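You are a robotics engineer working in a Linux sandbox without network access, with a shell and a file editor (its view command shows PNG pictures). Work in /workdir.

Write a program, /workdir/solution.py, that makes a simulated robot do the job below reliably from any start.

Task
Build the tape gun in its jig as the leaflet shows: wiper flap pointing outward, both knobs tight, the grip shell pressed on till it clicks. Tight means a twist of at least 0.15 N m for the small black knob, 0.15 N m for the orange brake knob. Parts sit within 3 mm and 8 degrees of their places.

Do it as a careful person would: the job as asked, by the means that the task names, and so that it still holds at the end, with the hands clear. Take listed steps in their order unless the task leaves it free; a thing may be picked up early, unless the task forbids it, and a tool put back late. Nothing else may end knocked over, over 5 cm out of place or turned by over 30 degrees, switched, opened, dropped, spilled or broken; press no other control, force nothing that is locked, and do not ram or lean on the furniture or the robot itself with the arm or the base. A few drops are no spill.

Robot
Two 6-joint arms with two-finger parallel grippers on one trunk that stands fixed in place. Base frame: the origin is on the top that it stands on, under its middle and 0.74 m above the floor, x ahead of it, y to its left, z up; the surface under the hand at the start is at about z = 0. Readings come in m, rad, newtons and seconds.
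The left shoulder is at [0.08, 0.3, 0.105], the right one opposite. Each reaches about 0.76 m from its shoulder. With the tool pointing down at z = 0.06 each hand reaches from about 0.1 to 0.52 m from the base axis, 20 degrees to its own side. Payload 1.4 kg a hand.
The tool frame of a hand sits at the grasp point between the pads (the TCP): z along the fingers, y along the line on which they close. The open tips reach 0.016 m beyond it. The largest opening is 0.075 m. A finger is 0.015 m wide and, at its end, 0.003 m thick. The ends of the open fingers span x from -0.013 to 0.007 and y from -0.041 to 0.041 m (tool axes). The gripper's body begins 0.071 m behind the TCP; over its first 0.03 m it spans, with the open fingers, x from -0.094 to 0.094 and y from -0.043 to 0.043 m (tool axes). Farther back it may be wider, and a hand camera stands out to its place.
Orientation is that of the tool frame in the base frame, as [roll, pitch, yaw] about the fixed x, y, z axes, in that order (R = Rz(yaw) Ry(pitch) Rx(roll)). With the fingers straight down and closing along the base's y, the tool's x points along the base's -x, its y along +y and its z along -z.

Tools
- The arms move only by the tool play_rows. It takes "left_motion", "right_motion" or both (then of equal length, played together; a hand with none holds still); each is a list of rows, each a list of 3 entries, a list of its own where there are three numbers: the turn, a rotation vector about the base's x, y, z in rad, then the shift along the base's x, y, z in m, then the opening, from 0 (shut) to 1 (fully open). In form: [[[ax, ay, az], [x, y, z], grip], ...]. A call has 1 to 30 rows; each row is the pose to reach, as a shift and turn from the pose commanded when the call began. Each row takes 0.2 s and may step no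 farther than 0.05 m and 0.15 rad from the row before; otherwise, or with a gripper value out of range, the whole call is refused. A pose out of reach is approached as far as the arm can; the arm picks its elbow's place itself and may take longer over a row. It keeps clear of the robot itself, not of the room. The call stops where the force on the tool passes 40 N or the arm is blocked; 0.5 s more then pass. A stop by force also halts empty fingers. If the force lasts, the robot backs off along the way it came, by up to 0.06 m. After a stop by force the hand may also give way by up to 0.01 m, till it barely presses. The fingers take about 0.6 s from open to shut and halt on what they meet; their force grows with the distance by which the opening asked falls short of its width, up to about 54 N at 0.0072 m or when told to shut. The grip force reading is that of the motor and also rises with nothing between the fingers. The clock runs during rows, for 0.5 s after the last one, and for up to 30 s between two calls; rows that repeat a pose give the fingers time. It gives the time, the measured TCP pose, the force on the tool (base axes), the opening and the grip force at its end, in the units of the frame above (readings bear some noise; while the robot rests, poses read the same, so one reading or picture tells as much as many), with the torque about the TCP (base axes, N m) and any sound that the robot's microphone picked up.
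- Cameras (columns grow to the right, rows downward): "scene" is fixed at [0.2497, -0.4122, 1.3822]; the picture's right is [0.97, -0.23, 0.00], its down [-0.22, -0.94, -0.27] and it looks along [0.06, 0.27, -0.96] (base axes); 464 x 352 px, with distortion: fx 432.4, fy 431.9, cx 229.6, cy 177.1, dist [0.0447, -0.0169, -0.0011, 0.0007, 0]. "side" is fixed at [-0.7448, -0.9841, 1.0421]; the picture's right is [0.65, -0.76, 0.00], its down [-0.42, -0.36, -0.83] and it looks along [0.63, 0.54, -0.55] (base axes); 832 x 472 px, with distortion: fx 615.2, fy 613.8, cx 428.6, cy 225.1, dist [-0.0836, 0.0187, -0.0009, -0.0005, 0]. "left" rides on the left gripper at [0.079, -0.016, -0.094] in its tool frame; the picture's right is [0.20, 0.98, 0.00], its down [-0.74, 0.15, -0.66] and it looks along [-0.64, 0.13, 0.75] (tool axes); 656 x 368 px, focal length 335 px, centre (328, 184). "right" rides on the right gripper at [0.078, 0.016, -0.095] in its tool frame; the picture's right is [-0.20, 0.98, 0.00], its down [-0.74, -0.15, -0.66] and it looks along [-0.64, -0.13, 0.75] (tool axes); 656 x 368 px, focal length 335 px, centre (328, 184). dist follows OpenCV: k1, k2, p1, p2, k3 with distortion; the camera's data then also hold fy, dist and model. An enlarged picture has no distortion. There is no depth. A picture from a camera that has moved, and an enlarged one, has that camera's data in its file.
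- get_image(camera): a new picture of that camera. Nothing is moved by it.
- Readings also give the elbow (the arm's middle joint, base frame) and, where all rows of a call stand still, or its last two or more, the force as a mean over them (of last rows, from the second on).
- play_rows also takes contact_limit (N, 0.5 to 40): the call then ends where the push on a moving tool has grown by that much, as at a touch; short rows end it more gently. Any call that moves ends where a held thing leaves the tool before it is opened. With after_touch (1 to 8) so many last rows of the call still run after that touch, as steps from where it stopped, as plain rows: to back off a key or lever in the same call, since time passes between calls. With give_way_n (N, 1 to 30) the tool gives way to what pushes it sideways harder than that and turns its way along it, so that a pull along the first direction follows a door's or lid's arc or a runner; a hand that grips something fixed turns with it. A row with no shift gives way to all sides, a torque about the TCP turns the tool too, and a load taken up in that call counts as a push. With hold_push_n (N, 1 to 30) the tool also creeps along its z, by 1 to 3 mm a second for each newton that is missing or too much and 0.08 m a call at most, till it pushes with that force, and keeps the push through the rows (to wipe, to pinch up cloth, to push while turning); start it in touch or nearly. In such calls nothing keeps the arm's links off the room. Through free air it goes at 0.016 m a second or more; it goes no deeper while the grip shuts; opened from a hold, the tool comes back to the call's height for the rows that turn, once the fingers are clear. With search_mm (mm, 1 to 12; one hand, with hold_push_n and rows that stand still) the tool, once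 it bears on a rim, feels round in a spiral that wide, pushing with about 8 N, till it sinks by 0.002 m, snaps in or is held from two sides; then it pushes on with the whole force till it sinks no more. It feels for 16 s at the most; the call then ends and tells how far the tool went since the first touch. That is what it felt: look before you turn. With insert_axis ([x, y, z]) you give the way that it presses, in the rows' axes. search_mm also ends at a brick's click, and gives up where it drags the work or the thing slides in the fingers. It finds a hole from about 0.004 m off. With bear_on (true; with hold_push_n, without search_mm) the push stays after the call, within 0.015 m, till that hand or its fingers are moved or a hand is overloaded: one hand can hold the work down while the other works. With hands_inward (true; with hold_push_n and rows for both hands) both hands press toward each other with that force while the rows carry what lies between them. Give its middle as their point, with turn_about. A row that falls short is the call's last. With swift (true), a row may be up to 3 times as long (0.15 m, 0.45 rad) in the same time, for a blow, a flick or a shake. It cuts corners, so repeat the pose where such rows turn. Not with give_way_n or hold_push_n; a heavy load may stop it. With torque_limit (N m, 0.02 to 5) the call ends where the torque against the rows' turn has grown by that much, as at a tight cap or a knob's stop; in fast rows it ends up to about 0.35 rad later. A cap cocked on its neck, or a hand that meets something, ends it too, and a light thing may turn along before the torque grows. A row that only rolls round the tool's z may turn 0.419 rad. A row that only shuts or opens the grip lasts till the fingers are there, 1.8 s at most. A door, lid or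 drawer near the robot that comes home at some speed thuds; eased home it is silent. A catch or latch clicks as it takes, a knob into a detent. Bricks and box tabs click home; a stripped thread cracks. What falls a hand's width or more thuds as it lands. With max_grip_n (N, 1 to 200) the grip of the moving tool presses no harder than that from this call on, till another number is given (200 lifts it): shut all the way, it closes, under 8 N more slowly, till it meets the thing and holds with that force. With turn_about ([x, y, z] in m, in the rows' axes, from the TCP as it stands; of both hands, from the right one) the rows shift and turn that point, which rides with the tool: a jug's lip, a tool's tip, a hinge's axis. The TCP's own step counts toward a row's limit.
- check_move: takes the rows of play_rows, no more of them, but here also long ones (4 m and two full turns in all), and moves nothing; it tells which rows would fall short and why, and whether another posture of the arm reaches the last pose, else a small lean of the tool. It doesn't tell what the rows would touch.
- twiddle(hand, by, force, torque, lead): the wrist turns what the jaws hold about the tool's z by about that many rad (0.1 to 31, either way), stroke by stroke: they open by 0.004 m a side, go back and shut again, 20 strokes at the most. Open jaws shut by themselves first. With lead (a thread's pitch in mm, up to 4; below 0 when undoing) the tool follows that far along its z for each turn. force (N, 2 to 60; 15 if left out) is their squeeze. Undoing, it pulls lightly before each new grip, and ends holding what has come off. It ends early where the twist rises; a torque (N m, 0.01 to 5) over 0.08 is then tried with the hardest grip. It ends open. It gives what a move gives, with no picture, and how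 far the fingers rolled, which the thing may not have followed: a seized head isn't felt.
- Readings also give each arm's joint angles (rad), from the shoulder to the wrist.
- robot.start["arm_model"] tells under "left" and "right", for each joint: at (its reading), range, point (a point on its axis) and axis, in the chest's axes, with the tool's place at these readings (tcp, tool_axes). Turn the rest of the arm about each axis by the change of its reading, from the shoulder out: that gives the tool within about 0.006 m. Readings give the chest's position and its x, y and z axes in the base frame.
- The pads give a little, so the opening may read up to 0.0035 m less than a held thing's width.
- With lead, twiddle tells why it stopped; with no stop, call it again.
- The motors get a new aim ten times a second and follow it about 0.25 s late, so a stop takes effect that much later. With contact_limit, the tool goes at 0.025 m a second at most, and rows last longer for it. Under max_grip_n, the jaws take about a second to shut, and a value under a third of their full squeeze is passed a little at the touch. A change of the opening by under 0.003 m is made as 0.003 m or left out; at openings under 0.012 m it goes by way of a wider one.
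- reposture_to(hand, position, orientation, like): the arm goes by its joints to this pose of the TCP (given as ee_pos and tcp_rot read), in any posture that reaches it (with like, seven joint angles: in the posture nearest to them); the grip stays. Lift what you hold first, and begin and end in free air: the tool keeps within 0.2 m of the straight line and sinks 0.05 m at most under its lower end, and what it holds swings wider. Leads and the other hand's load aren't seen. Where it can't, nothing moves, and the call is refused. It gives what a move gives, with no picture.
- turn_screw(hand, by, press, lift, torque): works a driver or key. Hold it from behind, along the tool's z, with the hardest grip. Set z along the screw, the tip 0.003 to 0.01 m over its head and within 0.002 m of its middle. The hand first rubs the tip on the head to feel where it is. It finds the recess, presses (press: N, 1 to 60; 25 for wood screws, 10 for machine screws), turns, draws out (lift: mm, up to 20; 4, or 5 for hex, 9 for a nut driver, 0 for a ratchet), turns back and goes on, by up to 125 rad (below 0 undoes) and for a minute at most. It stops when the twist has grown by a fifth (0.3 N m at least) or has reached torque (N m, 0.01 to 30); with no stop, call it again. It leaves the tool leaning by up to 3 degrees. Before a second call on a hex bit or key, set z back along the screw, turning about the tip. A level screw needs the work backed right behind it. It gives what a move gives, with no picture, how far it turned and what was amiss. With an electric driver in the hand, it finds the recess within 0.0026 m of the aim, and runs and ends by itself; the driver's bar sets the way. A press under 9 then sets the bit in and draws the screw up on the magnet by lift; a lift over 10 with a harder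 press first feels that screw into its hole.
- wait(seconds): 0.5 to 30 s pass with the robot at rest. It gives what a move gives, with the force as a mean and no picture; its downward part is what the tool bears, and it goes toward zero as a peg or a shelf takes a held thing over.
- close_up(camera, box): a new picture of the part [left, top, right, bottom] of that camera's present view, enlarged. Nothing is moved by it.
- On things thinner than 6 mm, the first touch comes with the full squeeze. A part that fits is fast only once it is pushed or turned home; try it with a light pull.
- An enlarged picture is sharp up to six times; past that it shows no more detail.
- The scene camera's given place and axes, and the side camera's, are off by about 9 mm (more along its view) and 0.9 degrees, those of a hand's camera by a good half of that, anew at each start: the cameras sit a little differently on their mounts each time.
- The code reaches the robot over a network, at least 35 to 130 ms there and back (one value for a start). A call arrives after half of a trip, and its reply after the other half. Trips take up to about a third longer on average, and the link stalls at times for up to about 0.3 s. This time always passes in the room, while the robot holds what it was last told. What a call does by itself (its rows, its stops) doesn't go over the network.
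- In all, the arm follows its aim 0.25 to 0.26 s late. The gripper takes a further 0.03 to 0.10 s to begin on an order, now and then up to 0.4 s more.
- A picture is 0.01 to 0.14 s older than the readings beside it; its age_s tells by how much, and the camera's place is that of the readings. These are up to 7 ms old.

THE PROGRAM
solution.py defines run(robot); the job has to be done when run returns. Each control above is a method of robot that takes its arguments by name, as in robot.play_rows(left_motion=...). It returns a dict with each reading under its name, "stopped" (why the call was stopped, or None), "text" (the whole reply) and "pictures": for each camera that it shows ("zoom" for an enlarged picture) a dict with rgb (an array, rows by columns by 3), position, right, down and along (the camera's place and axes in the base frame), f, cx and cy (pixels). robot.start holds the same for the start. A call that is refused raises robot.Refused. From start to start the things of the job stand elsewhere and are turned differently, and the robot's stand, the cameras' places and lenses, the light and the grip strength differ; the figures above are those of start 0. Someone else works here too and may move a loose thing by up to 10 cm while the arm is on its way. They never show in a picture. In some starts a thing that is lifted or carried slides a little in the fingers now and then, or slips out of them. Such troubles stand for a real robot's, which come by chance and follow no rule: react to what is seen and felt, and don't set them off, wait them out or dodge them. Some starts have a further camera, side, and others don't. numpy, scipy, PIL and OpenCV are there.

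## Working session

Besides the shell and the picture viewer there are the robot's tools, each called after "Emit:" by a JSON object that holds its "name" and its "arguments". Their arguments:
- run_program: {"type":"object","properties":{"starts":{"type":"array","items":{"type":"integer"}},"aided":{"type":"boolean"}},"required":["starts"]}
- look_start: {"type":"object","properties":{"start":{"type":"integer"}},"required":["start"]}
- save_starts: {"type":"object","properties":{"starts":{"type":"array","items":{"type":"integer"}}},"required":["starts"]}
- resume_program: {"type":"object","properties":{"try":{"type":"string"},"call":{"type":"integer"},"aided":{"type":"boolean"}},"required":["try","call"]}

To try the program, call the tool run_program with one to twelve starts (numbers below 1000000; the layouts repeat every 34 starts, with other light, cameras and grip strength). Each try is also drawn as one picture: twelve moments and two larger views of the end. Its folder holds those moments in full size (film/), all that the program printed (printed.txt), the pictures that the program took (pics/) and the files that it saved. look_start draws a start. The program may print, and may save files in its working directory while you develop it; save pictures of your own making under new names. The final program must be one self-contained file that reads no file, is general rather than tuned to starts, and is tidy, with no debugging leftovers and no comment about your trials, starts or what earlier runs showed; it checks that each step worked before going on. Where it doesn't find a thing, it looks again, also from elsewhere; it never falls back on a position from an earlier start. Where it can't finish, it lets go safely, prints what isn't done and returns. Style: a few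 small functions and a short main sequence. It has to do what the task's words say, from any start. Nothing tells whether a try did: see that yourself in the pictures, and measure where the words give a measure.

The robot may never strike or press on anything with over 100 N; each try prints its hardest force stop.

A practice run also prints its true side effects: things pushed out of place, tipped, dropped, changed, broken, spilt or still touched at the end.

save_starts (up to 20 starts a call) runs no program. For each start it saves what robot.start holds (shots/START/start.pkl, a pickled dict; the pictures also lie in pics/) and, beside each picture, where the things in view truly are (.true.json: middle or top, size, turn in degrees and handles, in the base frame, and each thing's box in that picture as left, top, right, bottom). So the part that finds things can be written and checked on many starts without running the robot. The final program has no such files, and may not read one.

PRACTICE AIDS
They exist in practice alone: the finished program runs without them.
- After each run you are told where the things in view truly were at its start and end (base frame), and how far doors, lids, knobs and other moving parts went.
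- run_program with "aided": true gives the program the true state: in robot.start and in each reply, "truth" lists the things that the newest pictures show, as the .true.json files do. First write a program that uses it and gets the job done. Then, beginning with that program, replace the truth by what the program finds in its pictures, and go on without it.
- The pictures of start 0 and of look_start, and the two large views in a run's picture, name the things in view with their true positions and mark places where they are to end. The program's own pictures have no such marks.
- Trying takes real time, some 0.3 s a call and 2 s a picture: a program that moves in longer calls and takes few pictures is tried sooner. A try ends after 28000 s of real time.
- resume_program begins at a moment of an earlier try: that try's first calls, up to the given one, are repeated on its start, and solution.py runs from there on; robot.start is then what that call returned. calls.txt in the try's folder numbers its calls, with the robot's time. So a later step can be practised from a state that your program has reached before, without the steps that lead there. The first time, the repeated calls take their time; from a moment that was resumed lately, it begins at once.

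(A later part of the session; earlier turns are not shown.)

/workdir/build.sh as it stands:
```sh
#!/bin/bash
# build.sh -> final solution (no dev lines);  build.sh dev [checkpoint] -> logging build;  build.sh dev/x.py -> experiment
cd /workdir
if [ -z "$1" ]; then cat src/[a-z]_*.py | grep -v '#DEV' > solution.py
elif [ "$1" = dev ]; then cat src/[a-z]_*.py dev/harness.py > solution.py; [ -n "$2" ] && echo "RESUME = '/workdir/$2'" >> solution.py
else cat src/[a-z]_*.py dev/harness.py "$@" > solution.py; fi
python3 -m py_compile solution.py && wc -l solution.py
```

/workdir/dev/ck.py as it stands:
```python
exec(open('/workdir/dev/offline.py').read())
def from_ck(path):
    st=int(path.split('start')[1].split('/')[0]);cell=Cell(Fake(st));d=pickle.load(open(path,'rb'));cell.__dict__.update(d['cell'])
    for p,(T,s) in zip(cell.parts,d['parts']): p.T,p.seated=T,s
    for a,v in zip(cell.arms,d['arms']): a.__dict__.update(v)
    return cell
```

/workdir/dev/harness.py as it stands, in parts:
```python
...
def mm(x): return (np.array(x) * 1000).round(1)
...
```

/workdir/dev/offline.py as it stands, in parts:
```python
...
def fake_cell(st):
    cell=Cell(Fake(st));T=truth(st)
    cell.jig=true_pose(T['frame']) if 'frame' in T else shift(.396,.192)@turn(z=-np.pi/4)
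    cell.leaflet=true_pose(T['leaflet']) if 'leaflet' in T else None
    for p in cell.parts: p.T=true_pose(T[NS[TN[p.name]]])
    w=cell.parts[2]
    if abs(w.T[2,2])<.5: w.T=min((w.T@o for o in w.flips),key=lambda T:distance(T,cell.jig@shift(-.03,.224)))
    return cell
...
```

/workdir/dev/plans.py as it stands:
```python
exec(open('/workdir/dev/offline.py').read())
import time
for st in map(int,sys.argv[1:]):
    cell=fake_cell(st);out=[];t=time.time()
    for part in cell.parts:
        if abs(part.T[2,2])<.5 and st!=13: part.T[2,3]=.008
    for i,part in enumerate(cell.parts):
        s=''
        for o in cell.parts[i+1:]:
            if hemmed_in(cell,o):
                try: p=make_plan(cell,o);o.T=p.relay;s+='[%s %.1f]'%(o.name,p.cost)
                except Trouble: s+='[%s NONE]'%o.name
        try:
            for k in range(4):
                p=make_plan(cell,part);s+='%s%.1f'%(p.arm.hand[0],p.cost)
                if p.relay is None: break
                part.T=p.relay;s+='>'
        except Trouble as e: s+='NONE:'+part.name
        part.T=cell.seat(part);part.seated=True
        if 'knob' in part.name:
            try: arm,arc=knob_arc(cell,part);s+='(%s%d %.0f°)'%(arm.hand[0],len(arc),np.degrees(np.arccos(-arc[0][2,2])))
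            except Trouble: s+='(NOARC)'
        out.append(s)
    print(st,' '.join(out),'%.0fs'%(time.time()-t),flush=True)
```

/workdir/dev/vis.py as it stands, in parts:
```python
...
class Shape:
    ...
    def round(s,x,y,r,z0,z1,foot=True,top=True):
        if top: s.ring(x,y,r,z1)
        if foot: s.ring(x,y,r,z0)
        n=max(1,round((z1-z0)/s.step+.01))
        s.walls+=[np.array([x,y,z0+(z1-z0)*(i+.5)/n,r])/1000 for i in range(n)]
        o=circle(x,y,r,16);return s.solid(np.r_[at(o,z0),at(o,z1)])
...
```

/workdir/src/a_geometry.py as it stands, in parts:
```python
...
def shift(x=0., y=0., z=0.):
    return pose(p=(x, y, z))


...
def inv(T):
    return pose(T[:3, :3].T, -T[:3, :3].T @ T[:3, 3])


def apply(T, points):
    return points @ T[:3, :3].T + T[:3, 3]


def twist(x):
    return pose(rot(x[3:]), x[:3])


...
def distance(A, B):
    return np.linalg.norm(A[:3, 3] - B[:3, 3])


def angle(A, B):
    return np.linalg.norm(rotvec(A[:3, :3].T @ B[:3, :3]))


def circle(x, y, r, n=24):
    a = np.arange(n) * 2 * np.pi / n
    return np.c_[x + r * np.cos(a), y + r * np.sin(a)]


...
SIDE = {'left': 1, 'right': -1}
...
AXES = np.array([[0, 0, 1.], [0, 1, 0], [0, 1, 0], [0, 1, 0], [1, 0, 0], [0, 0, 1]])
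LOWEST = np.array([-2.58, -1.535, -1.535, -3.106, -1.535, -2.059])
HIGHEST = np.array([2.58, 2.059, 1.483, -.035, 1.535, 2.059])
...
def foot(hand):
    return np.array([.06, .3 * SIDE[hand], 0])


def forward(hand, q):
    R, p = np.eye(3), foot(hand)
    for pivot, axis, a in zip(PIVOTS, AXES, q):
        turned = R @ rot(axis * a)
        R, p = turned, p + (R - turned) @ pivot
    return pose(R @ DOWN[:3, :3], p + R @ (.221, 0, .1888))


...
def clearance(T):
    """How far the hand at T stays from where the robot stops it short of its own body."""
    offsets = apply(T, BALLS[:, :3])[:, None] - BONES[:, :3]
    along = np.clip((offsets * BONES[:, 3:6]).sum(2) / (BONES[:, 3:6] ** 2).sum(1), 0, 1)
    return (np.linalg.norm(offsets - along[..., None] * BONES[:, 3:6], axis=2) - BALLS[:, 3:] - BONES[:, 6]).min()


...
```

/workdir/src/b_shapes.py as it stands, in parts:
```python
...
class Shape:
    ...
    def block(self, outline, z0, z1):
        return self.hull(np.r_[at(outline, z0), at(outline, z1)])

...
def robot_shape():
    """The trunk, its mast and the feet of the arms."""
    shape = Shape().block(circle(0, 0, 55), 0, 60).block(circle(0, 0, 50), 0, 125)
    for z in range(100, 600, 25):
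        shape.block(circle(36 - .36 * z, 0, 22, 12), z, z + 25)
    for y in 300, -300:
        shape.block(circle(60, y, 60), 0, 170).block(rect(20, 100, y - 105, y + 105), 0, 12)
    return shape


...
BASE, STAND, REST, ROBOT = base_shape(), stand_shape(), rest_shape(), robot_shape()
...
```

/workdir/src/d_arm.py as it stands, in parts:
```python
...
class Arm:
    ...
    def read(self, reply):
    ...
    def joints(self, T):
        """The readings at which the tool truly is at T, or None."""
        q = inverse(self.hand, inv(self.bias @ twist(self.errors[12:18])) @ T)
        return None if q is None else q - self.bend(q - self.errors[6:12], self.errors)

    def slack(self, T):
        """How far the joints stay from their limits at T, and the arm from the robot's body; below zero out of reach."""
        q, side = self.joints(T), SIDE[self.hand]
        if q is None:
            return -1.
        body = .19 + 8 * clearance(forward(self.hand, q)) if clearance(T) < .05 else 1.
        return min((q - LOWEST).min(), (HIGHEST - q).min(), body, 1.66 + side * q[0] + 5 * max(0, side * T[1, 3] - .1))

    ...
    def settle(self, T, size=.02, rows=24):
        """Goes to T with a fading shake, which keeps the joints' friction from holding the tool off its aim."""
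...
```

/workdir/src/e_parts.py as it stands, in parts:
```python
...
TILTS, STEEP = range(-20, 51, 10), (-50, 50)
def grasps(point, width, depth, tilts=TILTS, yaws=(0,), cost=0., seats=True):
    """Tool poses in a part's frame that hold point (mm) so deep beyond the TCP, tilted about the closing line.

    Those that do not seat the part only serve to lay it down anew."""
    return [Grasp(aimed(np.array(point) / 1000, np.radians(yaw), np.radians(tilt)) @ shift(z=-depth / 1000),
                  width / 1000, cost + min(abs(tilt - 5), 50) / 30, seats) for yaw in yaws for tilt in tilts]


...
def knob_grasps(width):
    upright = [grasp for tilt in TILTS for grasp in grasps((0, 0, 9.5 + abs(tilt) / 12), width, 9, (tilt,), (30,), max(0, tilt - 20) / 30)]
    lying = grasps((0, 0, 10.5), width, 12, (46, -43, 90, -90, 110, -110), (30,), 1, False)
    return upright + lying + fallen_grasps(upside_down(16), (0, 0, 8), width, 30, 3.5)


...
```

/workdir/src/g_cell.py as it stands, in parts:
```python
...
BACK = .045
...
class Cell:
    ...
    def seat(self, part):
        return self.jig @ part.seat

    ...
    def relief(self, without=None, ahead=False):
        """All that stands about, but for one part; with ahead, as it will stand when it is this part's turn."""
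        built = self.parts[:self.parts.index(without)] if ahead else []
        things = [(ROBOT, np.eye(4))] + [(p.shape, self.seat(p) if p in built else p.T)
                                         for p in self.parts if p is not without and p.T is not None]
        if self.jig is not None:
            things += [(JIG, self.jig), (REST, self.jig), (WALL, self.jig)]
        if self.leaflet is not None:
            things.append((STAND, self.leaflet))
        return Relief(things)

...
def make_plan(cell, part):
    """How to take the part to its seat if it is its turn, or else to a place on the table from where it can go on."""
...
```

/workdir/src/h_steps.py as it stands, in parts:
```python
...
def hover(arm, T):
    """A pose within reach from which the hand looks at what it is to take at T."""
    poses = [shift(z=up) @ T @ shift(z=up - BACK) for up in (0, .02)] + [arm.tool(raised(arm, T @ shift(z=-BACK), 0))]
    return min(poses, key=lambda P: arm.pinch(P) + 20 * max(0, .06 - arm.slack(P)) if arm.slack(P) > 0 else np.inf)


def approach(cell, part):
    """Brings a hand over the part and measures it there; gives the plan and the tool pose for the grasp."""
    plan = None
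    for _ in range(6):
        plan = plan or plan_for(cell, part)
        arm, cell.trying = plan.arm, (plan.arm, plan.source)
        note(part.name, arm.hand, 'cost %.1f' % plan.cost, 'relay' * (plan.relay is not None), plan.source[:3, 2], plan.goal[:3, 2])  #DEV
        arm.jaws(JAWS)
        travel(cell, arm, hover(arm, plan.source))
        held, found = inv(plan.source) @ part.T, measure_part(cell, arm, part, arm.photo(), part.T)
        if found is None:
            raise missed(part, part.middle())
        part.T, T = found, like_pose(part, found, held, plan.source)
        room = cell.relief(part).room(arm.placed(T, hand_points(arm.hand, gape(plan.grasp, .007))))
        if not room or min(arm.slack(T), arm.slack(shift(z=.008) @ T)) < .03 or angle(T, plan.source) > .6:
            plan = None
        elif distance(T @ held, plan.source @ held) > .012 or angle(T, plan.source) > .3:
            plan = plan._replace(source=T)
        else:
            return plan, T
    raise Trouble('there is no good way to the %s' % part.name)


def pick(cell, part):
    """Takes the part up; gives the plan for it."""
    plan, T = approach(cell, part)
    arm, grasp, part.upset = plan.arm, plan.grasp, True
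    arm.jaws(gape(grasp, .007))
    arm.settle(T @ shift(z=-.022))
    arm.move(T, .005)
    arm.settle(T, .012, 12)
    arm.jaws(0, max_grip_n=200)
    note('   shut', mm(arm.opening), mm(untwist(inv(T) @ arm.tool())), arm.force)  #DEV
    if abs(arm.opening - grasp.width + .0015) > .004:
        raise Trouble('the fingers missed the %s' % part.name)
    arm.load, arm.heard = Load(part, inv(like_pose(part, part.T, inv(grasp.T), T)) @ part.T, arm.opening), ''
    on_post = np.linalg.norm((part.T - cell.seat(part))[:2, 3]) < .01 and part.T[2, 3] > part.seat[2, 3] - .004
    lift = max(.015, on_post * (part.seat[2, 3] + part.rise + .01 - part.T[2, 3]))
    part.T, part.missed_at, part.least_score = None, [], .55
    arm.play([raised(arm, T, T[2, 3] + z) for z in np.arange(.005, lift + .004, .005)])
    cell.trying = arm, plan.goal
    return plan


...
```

```bash
cd /workdir && cp /tmp/p0.txt /tmp/p0_old.txt && cp /tmp/p1.txt /tmp/p1_old.txt && cat src/[a-z]_*.py | grep -v '#DEV' > ck/final_b.py && python3 - <<'E'
import sys;sys.path.insert(0,'dev');from edit import *
sub('src/a_geometry.py',"[-2.58, -1.535, -1.535, -3.106","[-2.58, -1.535, -1.04, -3.106")
sub('src/e_parts.py',"""    upright = [grasp for tilt in TILTS for grasp in grasps((0, 0, 9.5 + abs(tilt) / 12), width, 9, (tilt,), (30,), max(0, tilt - 20) / 30)]
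""","""    upright = [grasp for tilt in TILTS
               for grasp in grasps((0, 0, 9.5 + abs(tilt) / 12), width, 9, (tilt,), (30, 0), max(0, tilt - 20) / 30)]
""")
sub('src/h_steps.py',"""        if not room or min(arm.slack(T), arm.slack(shift(z=.008) @ T)) < .03 or angle(T, plan.source) > .6:
            plan = None
        elif distance(T @ held, plan.source @ held) > .012 or angle(T, plan.source) > .3:""","""        slack = min(arm.slack(T), arm.slack(shift(z=.008) @ T), arm.slack(T @ shift(z=-BACK / 2)) + .02)
        if not room or slack < .03 or angle(T, plan.source) > .6:
            plan = None
        elif distance(T @ held, plan.source @ held) > .006 or angle(T, plan.source) > .3:""")
sub('src/h_steps.py',"arm.settle(T @ shift(z=-.022))","arm.settle(T @ shift(z=-BACK / 2))")
sub('src/h_steps.py',"    for _ in range(6):\n        plan = plan or","    for _ in range(7):\n        plan = plan or")
E
./build.sh dev; (python3 dev/plans.py $(seq 0 2 33) > /tmp/p0.txt 2>&1 &) ; timeout 560 python3 dev/plans.py $(seq 1 2 33) > /tmp/p1.txt 2>&1; sleep 15; diff <(cat /tmp/p0_old.txt /tmp/p1_old.txt | sort -n | sed 's/ [0-9]*s$//') <(cat /tmp/p0.txt /tmp/p1.txt | sort -n| sed 's/ [0-9]*s$//') | grep '^>' 
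```

```text
2037 solution.py
> 0 l0.8 r0.4 l1.2 r1.8 r1.2(r31 0°) r0.4 r0.4 r1.3 l1.3(r24 10°) r1.1
> 1 l0.5 l0.3 r1.3 l2.8>l1.2 l1.0(l31 0°) l0.4 r1.4 r2.8 l0.5(l25 10°) r0.9
> 2 l2.5 r0.3 r0.9 r1.2 r0.8(r31 0°) r1.0 r1.1 r0.8 r2.0(r31 0°) r1.5
> 3 r1.8 r2.3 l2.0>r0.8 r1.5 r0.8(r31 0°) r0.2 r0.3 r0.8 r0.5(r31 10°) r3.7
> 4 r0.5 r0.3 r0.9 r1.5 r1.1(r31 0°) r0.5 r3.7 r1.0 r0.3(r28 10°) r4.6>r1.0
> 6 r0.4 r1.5 r4.4>r5.8>r0.9 r1.5 r1.2(r31 0°) r0.5 r0.3 r1.5 r1.0(r28 10°) r1.0
> 7 l0.3 r0.4 l1.7 r3.0 l0.8(l26 10°) r2.1 r0.7 l2.5 r0.8(r22 20°) r0.9
> 9 l0.3 l0.3 l0.9 l1.3 l2.5(l31 0°) l0.2 l0.3 l2.8 l0.3(l31 0°) l1.5
> 10 l0.4 l0.3 l1.6 r3.4 r0.8(l31 0°) l0.2 r0.7 r2.6 r0.7(l26 10°) r1.0
> 11 l0.3 l0.3 l2.8>r1.3 l2.8>l1.2 l1.1(l31 0°) r1.0 r2.0 l0.8 l0.4(l25 10°) r1.0
> 12 l3.3 l5.5>l0.4 l1.3 l1.8 l2.2(l30 10°) l0.5 l1.0 l1.8 l0.7(l23 20°) r1.6
> 13 l0.5 l0.4 l6.2>l6.6>l1.5 l2.8>l1.1 l0.9(l31 0°) l0.4 l0.4 l3.2 r1.4(l25 10°) r0.9
> 14 l0.9 l0.3 l1.2 l2.8>l1.2 l0.8(l31 0°) r1.3 l0.3 r2.8 l0.7(l31 0°) l1.0
> 15 r1.3 l0.3 l10.6>l1.1 l1.9 l2.0(l31 0°) l0.2 l0.7 l2.4 l1.3(l31 0°) r1.2
> 16 r1.0 r1.9 r5.1>r6.6>l2.7 r1.4 l1.2(r31 0°) r0.4 r1.3 r2.3 r0.5(r24 10°) r1.2
> 19 l0.5 l0.3 l1.3 l1.9 l0.8(l31 0°) l0.2 l0.3 l2.9 r2.0(l31 0°) r1.3
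> 20 l0.5 l0.7 l2.3 l1.9 l2.3(l31 0°) l2.0 l2.4 l0.8 l0.3(l31 0°) r1.2
> 21 l1.4 l0.7 r0.9 r3.0 r1.3(l26 10°) r0.6 r0.7 r1.2 l0.7(r22 20°) r1.2
> 22 l0.8 l0.7 l1.0 r4.3 l0.9(l26 10°) r0.6 l0.8 r1.4 r0.7(r22 20°) r1.0
> 24 l0.3 l0.9 r1.9 r2.6 r1.8(l26 10°) r0.6 r0.7 r2.2 r1.0(r22 20°) r1.0
> 25 r0.7 r0.5 l1.2 r1.9 l1.1(r31 0°) r0.2 r0.3 r1.5 r1.4(r30 10°) r1.1
> 26 l0.3 l1.2 l3.6 l2.8>l1.2 l1.5(l31 0°) r1.0 l0.7 r2.8 l1.0(l25 10°) l2.6
> 27 l0.3 l0.7 r2.3>l0.9 l1.9 l1.3(l31 0°) l0.2 l2.4 l2.0 l1.3(l31 0°) r1.7
> 28 l0.3 l0.7 l2.8>r1.2 r2.6 r0.8(l26 10°) r0.6 r0.7 r1.2 l4.4(r22 20°) r1.1
> 29 l0.3 l0.3 r4.0 l2.8>l1.2 l0.8(l31 0°) l0.2 r1.4 l2.8 r1.3(l25 10°) r0.9
> 30 l0.6 l0.3 l2.1 l1.3 l0.8(l31 0°) l0.2 l0.7 l2.5 l0.3(l31 0°) l2.8
> 31 r0.4 r0.3 r0.8 r1.2 l1.3(r31 0°) r0.2 r0.3 r0.8 r0.3(r31 10°) r4.0
> 33 r0.4 r1.1 r1.7 r1.2 r0.9(r31 0°) r0.2 r1.0 r0.8 r0.3(r31 0°) r1.3
```

```bash
cd /workdir && cat > /tmp/t8.py <<'E'
exec(open('/workdir/dev/ck.py').read())
for run in '042_start246','042_start280','042_start314','040_start212':
    cell=from_ck('runs/%s/ck_done_retaining_disc.pkl'%run)
    w=cell.parts[8]
    for k in range(4):
        try: p=make_plan(cell,w)
        except Trouble as e: print(run,e);break
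        H=hover(p.arm,p.source)
        print(run,'%.1f'%p.cost,p.arm.hand,p.source[:3,2].round(2),p.relay is not None,'clr %.3f hover %.3f'%(clearance(forward(p.arm.hand,p.arm.joints(p.source))),clearance(forward(p.arm.hand,p.arm.joints(H)))),p.arm.joints(p.source).round(2))
        cell.failed+=[(p.arm,p.source)]*2
E
python3 /tmp/t8.py; grep -n "checkpoint done retaining" runs/042_start246/log.txt runs/042_start280/log.txt; sed -n 500,510p runs/042_start246/calls.txt
```

```text
042_start246 no grasp takes the orange knob to its place
042_start280 4.4 right [-0.17 -0.01 -0.98] False clr 0.026 hover 0.053 [ 0.1   0.03  0.7  -0.58  0.05 -0.06]
042_start280 no grasp takes the orange knob to its place
042_start314 5.8 right [ 0.  0. -1.] False clr 0.025 hover 0.043 [ 0.01 -0.18  0.85 -0.69  0.03 -0.45]
042_start314 5.8 right [ 0.  0. -1.] False clr -0.000 hover 0.021 [ 0.12 -0.16  0.83 -0.69  0.04 -0.03]
042_start314 7.2 right [ 0.31 -0.14 -0.94] False clr 0.013 hover 0.018 [ 0.2  -0.53  1.05 -0.82 -0.17 -0.6 ]
042_start314 no grasp takes the orange knob to its place
040_start212 6.6 right [-0.  0. -1.] False clr 0.002 hover 0.023 [ 0.12 -0.15  0.82 -0.69  0.04 -0.05]
040_start212 8.8 right [ 0.45 -0.21 -0.87] False clr 0.009 hover 0.017 [ 0.35 -0.68  1.13 -0.86 -0.33 -0.73]
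040_start212 13.8 right [ 0.31 -0.14 -0.94] False clr -0.007 hover -0.012 [ 0.74 -0.71  1.23 -0.67 -0.28  1.97]
040_start212 no grasp takes the orange knob to its place
runs/042_start246/log.txt:232:[505] checkpoint done retaining disc real 1422
runs/042_start280/log.txt:225:[496] checkpoint done retaining disc real 1426
500 1067.4 s play_rows
501 1070.2 s play_rows
502 1071.5 s play_rows
503 1073.5 s play_rows
504 1073.5 s get_image
505 1073.9 s close_up
506 1083.2 s play_rows
507 1083.3 s get_image
508 1083.3 s close_up
509 1083.4 s close_up
510 1083.5 s close_up
```

```bash
cd /workdir && python3 - <<'E'
import sys;sys.path.insert(0,'dev');from edit import *
sub('src/b_shapes.py',"shape.block(circle(60, y, 60), 0, 170)","shape.block(circle(60, y, 52), 0, 170)")
sub('src/g_cell.py',"""        things = [(ROBOT, np.eye(4))] + [(p.shape, self.seat(p) if p in built else p.T)
                                         for p in self.parts if p is not without and p.T is not None]
""","""        things = [(p.shape, self.seat(p) if p in built else p.T) for p in self.parts if p is not without and p.T is not None]
        things.append((ROBOT, shift(*np.mean([arm.errors[12:14] for arm in self.arms], axis=0))))
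""")
E
python3 /tmp/t8.py; python3 - <<'E'
import pickle,glob,numpy as np,sys,os
sys.path.insert(0,'/workdir/dev')
exec(open('/workdir/dev/ck.py').read())
for f in sorted(glob.glob('/workdir/runs/042_*/ck_done_tape_roll.pkl')):
    c=from_ck(f);st=int(f.split('start')[1].split('/')[0]);t=fake_cell(st%34).jig
    W=c.jig@inv(t)
    print(st,'true feet',[mm(apply(W,foot(h))-foot(h))[:2] for h in SIDE],'cal',[mm(apply(twist(a.errors[12:18]),foot(a.hand))-foot(a.hand))[:2] for a in c.arms],mm(np.mean([a.errors[12:14] for a in c.arms],0)),mm(W[:2,3]))
E
```

```text
042_start246 6.5 right [ 0. -0. -1.] False clr 0.003 hover 0.023 [ 0.12 -0.14  0.82 -0.7   0.04 -0.05]
042_start246 no grasp takes the orange knob to its place
042_start280 4.4 right [-0.17 -0.01 -0.98] False clr 0.026 hover 0.053 [ 0.1   0.03  0.7  -0.58  0.05 -0.06]
042_start280 no grasp takes the orange knob to its place
042_start314 5.8 right [ 0.  0. -1.] False clr 0.025 hover 0.043 [ 0.01 -0.18  0.85 -0.69  0.03 -0.45]
042_start314 5.8 right [ 0.  0. -1.] False clr -0.000 hover 0.021 [ 0.12 -0.16  0.83 -0.69  0.04 -0.03]
042_start314 7.2 right [ 0.31 -0.14 -0.94] False clr 0.013 hover 0.018 [ 0.2  -0.53  1.05 -0.82 -0.17 -0.6 ]
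042_start314 no grasp takes the orange knob to its place
040_start212 6.6 right [-0.  0. -1.] False clr 0.002 hover 0.023 [ 0.12 -0.15  0.82 -0.69  0.04 -0.05]
040_start212 8.8 right [ 0.45 -0.21 -0.87] False clr 0.009 hover 0.017 [ 0.35 -0.68  1.13 -0.86 -0.33 -0.73]
040_start212 no grasp takes the orange knob to its place
241 true feet [array([12. ,  6.4]), array([-0.7,  6.6])] cal [array([8.8, 7.3]), array([ 3.1, -0.3])] [5.6 4. ] [5.6 7.8]
242 true feet [array([14.4, -7.4]), array([12.2, -7.4])] cal [array([12.6, -6.6]), array([13.1, -7.8])] [11.5 -7.2] [13.3 -7.2]
246 true feet [array([ -7.2, -16.8]), array([-13.6, -16.8])] cal [array([ -0.6, -18.5]), array([ -4.7, -13.6])] [ -2.7 -15.8] [-10.4 -16.2]
250 true feet [array([25. , -5.8]), array([26.3, -5.8])] cal [array([41.4, -1.1]), array([24.7, -7.9])] [29.3 -4.4] [25.6 -5.9]
253 true feet [array([ 12.8, -11.9]), array([ 12.4, -11.9])] cal [array([ 10. , -11.9]), array([  6.3, -15.6])] [  7.3 -13.7] [ 12.6 -11.9]
256 true feet [array([  6.9, -21.9]), array([  8.6, -21.9])] cal [array([ 10.5, -20.2]), array([ 10.7, -23.1])] [  9.4 -21.6] [  7.7 -22.1]
266 true feet [array([15.2, 16. ]), array([18.4, 16.1])] cal [array([15.6, 15.6]), array([24.9, 17. ])] [17.5 16.1] [16.8 15.7]
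269 true feet [array([ 7.7, -4.8]), array([ 6.8, -4.8])] cal [array([13.8, -1.7]), array([ 8.9, -6. ])] [10.3 -3.7] [ 7.3 -4.7]
270 true feet [array([ 9.6, -2.2]), array([16.2, -2.1])] cal [array([11. ,  1.6]), array([11.6, -3.4])] [10.4 -1.1] [12.9 -2.8]
280 true feet [array([-1. , -0.2]), array([ 5.2, -0.2])] cal [array([ 5.6, -3.5]), array([14.7,  2.9])] [ 8.4 -0.6] [ 2.1 -0.8]
287 true feet [array([  1.6, -11.8]), array([  5.7, -11.8])] cal [array([ -1.1, -10.1]), array([ -2.1, -15.2])] [ -1.2 -12.7] [  3.7 -12.2]
314 true feet [array([15.1,  8.3]), array([15.8,  8.3])] cal [array([23.3,  7.5]), array([23.8, 10.6])] [20.1  9. ] [15.5  8.2]
```

```bash
cd /workdir && ./build.sh dev runs/042_start246/ck_done_retaining_disc.pkl
```

```text
2038 solution.py
```

Emit:
{"name": "resume_program", "arguments": {"try": "042_start246", "call": 505}}

```text
start 246: the program ran to its end; ended at 1507 s after 177 calls; force stops 0; side effects: none; picture: runs/043_start246/film.png
truly, at the start (base frame, m): pressure roller middle [0.112, -0.11, 0.025], turned -178.0 degrees; guide roller middle [0.381, 0.193, 0.025], turned -94.0 degrees; tape wiper middle [0.387, -0.09, 0.025], turned 160.0 degrees; roller cover middle [0.408, -0.016, 0.02], turned -89.0 degrees; tape hub middle [0.397, -0.538, 0.026], turned -94.0 degrees; small tape roll middle [0.448, -0.433, 0.024], turned 144.0 degrees; retaining disc middle [0.31, -0.597, 0.007], turned 113.0 degrees; small black knob middle [0.232, -0.07, 0.008], turned -36.0 degrees; orange brake knob middle [0.231, -0.274, 0.008], turned 153.0 degrees; grip shell middle [0.513, -0.233, 0.008], turned -119.0 degrees; tape gun frame middle [0.344, -0.234, 0.053], turned 0.0 degrees; tape gun leaflet middle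 [0.696, -0.107, 0.133], turned -92.0 degrees
truly, at the end (base frame, m): pressure roller middle [0.29, -0.196, 0.04], turned 81.0 degrees; guide roller middle [0.325, -0.208, 0.04], turned -58.0 degrees; tape wiper middle [0.271, -0.154, 0.04], turned -1.0 degrees; roller cover middle [0.304, -0.18, 0.071], turned 0.0 degrees; tape hub middle [0.385, -0.168, 0.041], turned -33.0 degrees; small tape roll middle [0.384, -0.168, 0.042], turned -176.0 degrees; retaining disc middle [0.386, -0.168, 0.073], turned -178.0 degrees; small black knob middle [0.318, -0.154, 0.083], turned -43.0 degrees; orange brake knob middle [0.385, -0.168, 0.088], turned 78.0 degrees; grip shell middle [0.38, -0.282, 0.048], turned 0.0 degrees; tape gun frame middle [0.344, -0.234, 0.053], turned 0.0 degrees
The tape gun is built.
```

```bash
cd /workdir && grep -v "jig share" runs/043_start246/log.txt | cut -c1-150 | head -30; ./build.sh dev runs/042_start256/ck_done_pressure_roller.pkl
```

```text
[516] orange knob right cost 6.5  [ 0. -0. -1.] [-0. -0. -1.]
[520]    fit 1 orange knob share 0.82 n 214 d [0.1 1.1 0.9] z [  2.3 -24.  999.7]
[525]    shut 28.6 [ 0.5 -0.4 -0.1  1.3  1.6 -4. ] [-0.9 -0.1  0.1]
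[529]    fit 2 held share 0.77 n 202 d [-0.9 -0.1  0.6 15.3  8.3 35.3]
[529]    off [ 1.1 -1.2] tool [-1.8  0.7 -6.8 15.1  8.3 32. ]
[532]    fit 4 held share 0.79 n 202 d [  0.   -0.   -0.1  -4.2   2.5 -37.2]
[532]    off [0.9 0. ] tool [ -0.5   0.7   0.7  -2.2   4.9 -39.6]
[535]    fit 6 held share 0.77 n 199 d [-0.2  0.1  0.2 15.3 -2.2 26.4]
[535]    off [-0.5 -0.3] tool [-0.  -0.2  0.8 16.6 -2.2 28. ]
[538]    fit 8 held share 0.79 n 202 d [  0.   -0.1   0.  -13.3  -0.3  -8.8]
[538]    off [-0.  -0.4] tool [ -0.4  -0.5   0.8 -12.4   2.6  -9.7]
[541]    fit 10 held share 0.79 n 200 d [-0.1 -0.   0.1  1.6  0.2 -8.7]
[541]    off [ 0.6 -0.4] tool [ -0.7   0.4   0.6   1.7   4.1 -10.8]
[542]    in [-0.3  0.5  8.4] [ 2.7 -0.5  2.9]
[547]    fit 13 orange knob share 0.73 n 226 d [0.4 0.3 1.2] z [-20.  -14.3 999.7]
[547]    placed [ 0.5  7.7 33.1] 
[547] checkpoint on orange knob real 1105
[547] arc right 31 [-0. -0. -1.]
[557]    stroke 3.60 27.5 [-0.17, 0.28, 0.07] [3.4 1.7 2.6]
[563]    stroke 3.60 27.5 [-0.08, -0.01, 0.06] [1.8 1.5 1.7]
[569]    stroke 3.60 27.9 [0.0, 0.13, 0.05] [-0.1 -1.2 -1.7]
[575]    stroke 3.60 28.2 [0.14, -0.33, 0.06] [-1.3 -2.1  0. ]
[581]    stroke 3.60 28.2 [-0.24, 0.34, 0.06] [5.  1.7 1.9]
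[587]    stroke 3.60 28.2 [0.19, -0.25, 0.07] [ 1.3 -0.3  0.7]
[593]    stroke 3.60 27.9 [0.25, 0.06, 0.09] [ 3.9 -1.2  1.2]
[599]    stroke 3.60 27.5 [0.15, -0.3, 0.05] [ 0.4 -0.2  0.6]
[605]    stroke 3.60 27.5 [-0.05, -0.01, 0.05] [-1.5  0.4 -1.4]
[611]    stroke 3.60 27.9 [0.08, -0.26, 0.08] [-0.2 -1.1 -1.3]
[617]    stopped: stopped in row 18 (right hand): the torque grew by the amount asked; the commanded pose is now the measured one
[617]    stroke 1.92 28.2 [-0.04, -0.06, 0.03] [ 0.8 -0.5 -0.2]
2038 solution.py
```

Emit:
{"name": "resume_program", "arguments": {"try": "042_start256", "call": 114}}

```text
start 256: the program ran to its end; ended at 1740 s after 658 calls; force stops 0; side effects: none; picture: runs/044_start256/film.png
truly, at the start (base frame, m): pressure roller middle [0.15, 0.421, 0.025], turned -91.0 degrees; guide roller middle [0.496, 0.534, 0.025], turned -80.0 degrees; tape wiper middle [0.372, 0.528, 0.025], turned -130.0 degrees; roller cover middle [0.413, 0.44, 0.02], turned -90.0 degrees; tape hub middle [0.41, 0.021, 0.026], turned -4.0 degrees; small tape roll middle [0.426, -0.178, 0.024], turned 81.0 degrees; retaining disc middle [0.129, -0.038, 0.007], turned -31.0 degrees; small black knob middle [0.2, 0.295, 0.008], turned 53.0 degrees; orange brake knob middle [0.323, 0.011, 0.008], turned 160.0 degrees; grip shell middle [0.18, 0.074, 0.008], turned -89.0 degrees; tape gun frame middle [0.344, 0.216, 0.053], turned 0.0 degrees
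truly, at the end (base frame, m): pressure roller middle [0.29, 0.255, 0.04], turned 118.0 degrees; guide roller middle [0.324, 0.243, 0.04], turned -131.0 degrees; tape wiper middle [0.27, 0.296, 0.04], turned 0.0 degrees; roller cover middle [0.304, 0.27, 0.071], turned 0.0 degrees; tape hub middle [0.384, 0.282, 0.041], turned 37.0 degrees; small tape roll middle [0.385, 0.282, 0.042], turned 171.0 degrees; retaining disc middle [0.385, 0.283, 0.073], turned 49.0 degrees; small black knob middle [0.318, 0.296, 0.083], turned 77.0 degrees; orange brake knob middle [0.385, 0.282, 0.088], turned -161.0 degrees; grip shell middle [0.38, 0.168, 0.048], turned -180.0 degrees
The tape gun is built.
```

```bash
cd /workdir && grep -E "cost|shut|lack" runs/044_start256/log.txt | cut -c1-130 | head -50; ./build.sh dev
```

```text
[126] guide roller left cost 0.8  [ 0.1504  0.0868 -0.9848] [ 0.1711 -0.0297 -0.9848]
[130] guide roller left cost 1.6  [ 0.2877  0.172  -0.9422] [ 0.3217 -0.116  -0.9397]
[139]    shut 13.1 [-1.  -1.1 -1.2  0.3 -3.5  1.9] [0.6 0.4 0.8]
[170] wiper left cost 2.6 relay [ 0. -0. -1.] [ 0.  0. -1.]
[174] wiper left cost 2.6 relay [-0.0011  0.0097 -1.    ] [ 0.  0. -1.]
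[183]    shut 15.4 [-0.8 -0.7  0.4  0.3 -1.6  0.2] [ 0.2 -0.1  0.7]
[207] wiper left cost 1.1  [ 0.  0. -1.] [-0.  0. -1.]
[217]    shut 15.4 [ 0.   0.1 -0.2  1.  -1.   4.6] [-0.4  0.2  0.4]
[244] cover left cost 1.3  [-0.  0. -1.] [-0.  0. -1.]
[253]    shut 54.9 [-0.4 -0.1 -0.2  1.8 -3.  -4.3] [0.1 0.7 0.2]
[278] black knob right cost 4.3 relay [-0.1567  0.6234 -0.766 ] [ 0.      0.6428 -0.766 ]
[284]    fit 28 black knob share 0.73 n 193 d [-7.1  2.9  0.6] z [   8.4   -2.9 1000. ]
[284] black knob right cost 4.3 relay [-0.2601  0.5925 -0.7624] [ 0.      0.6428 -0.766 ]
[288]    fit 29 black knob share 0.70 n 193 d [ 3.1 -0.3 -0.1] z [  0.5 -18.3 999.8]
[293]    shut 22.0 [ 0.5  0.5  0.7 -0.1  1.4  3.2] [-0.5  0.1  1.2]
[316] black knob left cost 0.8  [ 0.0868 -0.1504 -0.9848] [ 0.1736  0.0005 -0.9848]
[321]    fit 31 black knob share 0.85 n 208 d [ 1.4 -1.5  0.4] z [ 16.   12.5 999.8]
[326]    shut 22.0 [ 1.1 -0.3  0.3  0.6  0.5 -1.8] [0.4 0.6 0.8]
[345]    fit 41 black knob share 0.73 n 201 d [-0.6 -0.1  0.8] z [ 12.2   5.1 999.9]
[345] checkpoint on black knob real 558
[423]    fit 44 black knob share 0.73 n 199 d [ 0.3 -0.4  0.6] z [-14.4   4.3 999.9]
[423] checkpoint done black knob real 796
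[434] hub left cost 0.2  [ 0.133  -0.1116 -0.9848] [ 0.1736  0.0005 -0.9848]
[439] hub left cost 0.2  [ 0.1313 -0.1145 -0.9847] [ 0.1736  0.0005 -0.9848]
[448]    shut 35.3 [ 2.2  0.2  0.8  3.2  5.6 -2. ] [-0.4  0.  -0.1]
[477] tape roll right cost 1.5 relay [-0. -0. -1.] [ 0.  0. -1.]
[482] tape roll right cost 1.5 relay [ 0.0029 -0.0118 -0.9999] [ 0.  0. -1.]
[491]    shut 57.0 [-0.9 -0.3  1.7 -2.6 -4.7  5.4] [0.5 0.2 0.5]
[514] tape roll left cost 0.3  [ 0.0868 -0.1504 -0.9848] [ 0.1736  0.0005 -0.9848]
[524]    shut 56.2 [-0.7  0.8  1.2 -2.4  3.2 -2.7] [0.4 0.  1.7]
[556] retaining disc left cost 0.8  [ 0.0302 -0.171  -0.9848] [ 0.1736  0.0005 -0.9848]
[561] retaining disc left cost 0.8  [ 0.0229 -0.175  -0.9843] [ 0.1736  0.0005 -0.9848]
[570]    shut 20.7 [-0.6 -1.  -0.5  1.6  1.9  0.3] [-0.2  0.4  0.8]
[602] orange knob left cost 0.3  [ 0.1059 -0.1377 -0.9848] [ 0.1736  0.0005 -0.9848]
[607] orange knob left cost 0.3  [ 0.1026 -0.1262 -0.9867] [ 0.1736  0.0005 -0.9848]
[616]    shut 27.9 [ 1.  -0.4  0.7 -3.   2.   0.6] [ 0.2  0.7 -0.2]
[721] grip shell left cost 1.1  [-0.  0. -1.] [-0.  0. -1.]
[726] grip shell left cost 1.1  [-0.0093 -0.0449 -0.999 ] [-0.  0. -1.]
[735]    shut 29.5 [ 0.7  0.   0.4  0.2  0.6 -1.1] [ 0.2  0.1 -0.5]
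2037 solution.py
```

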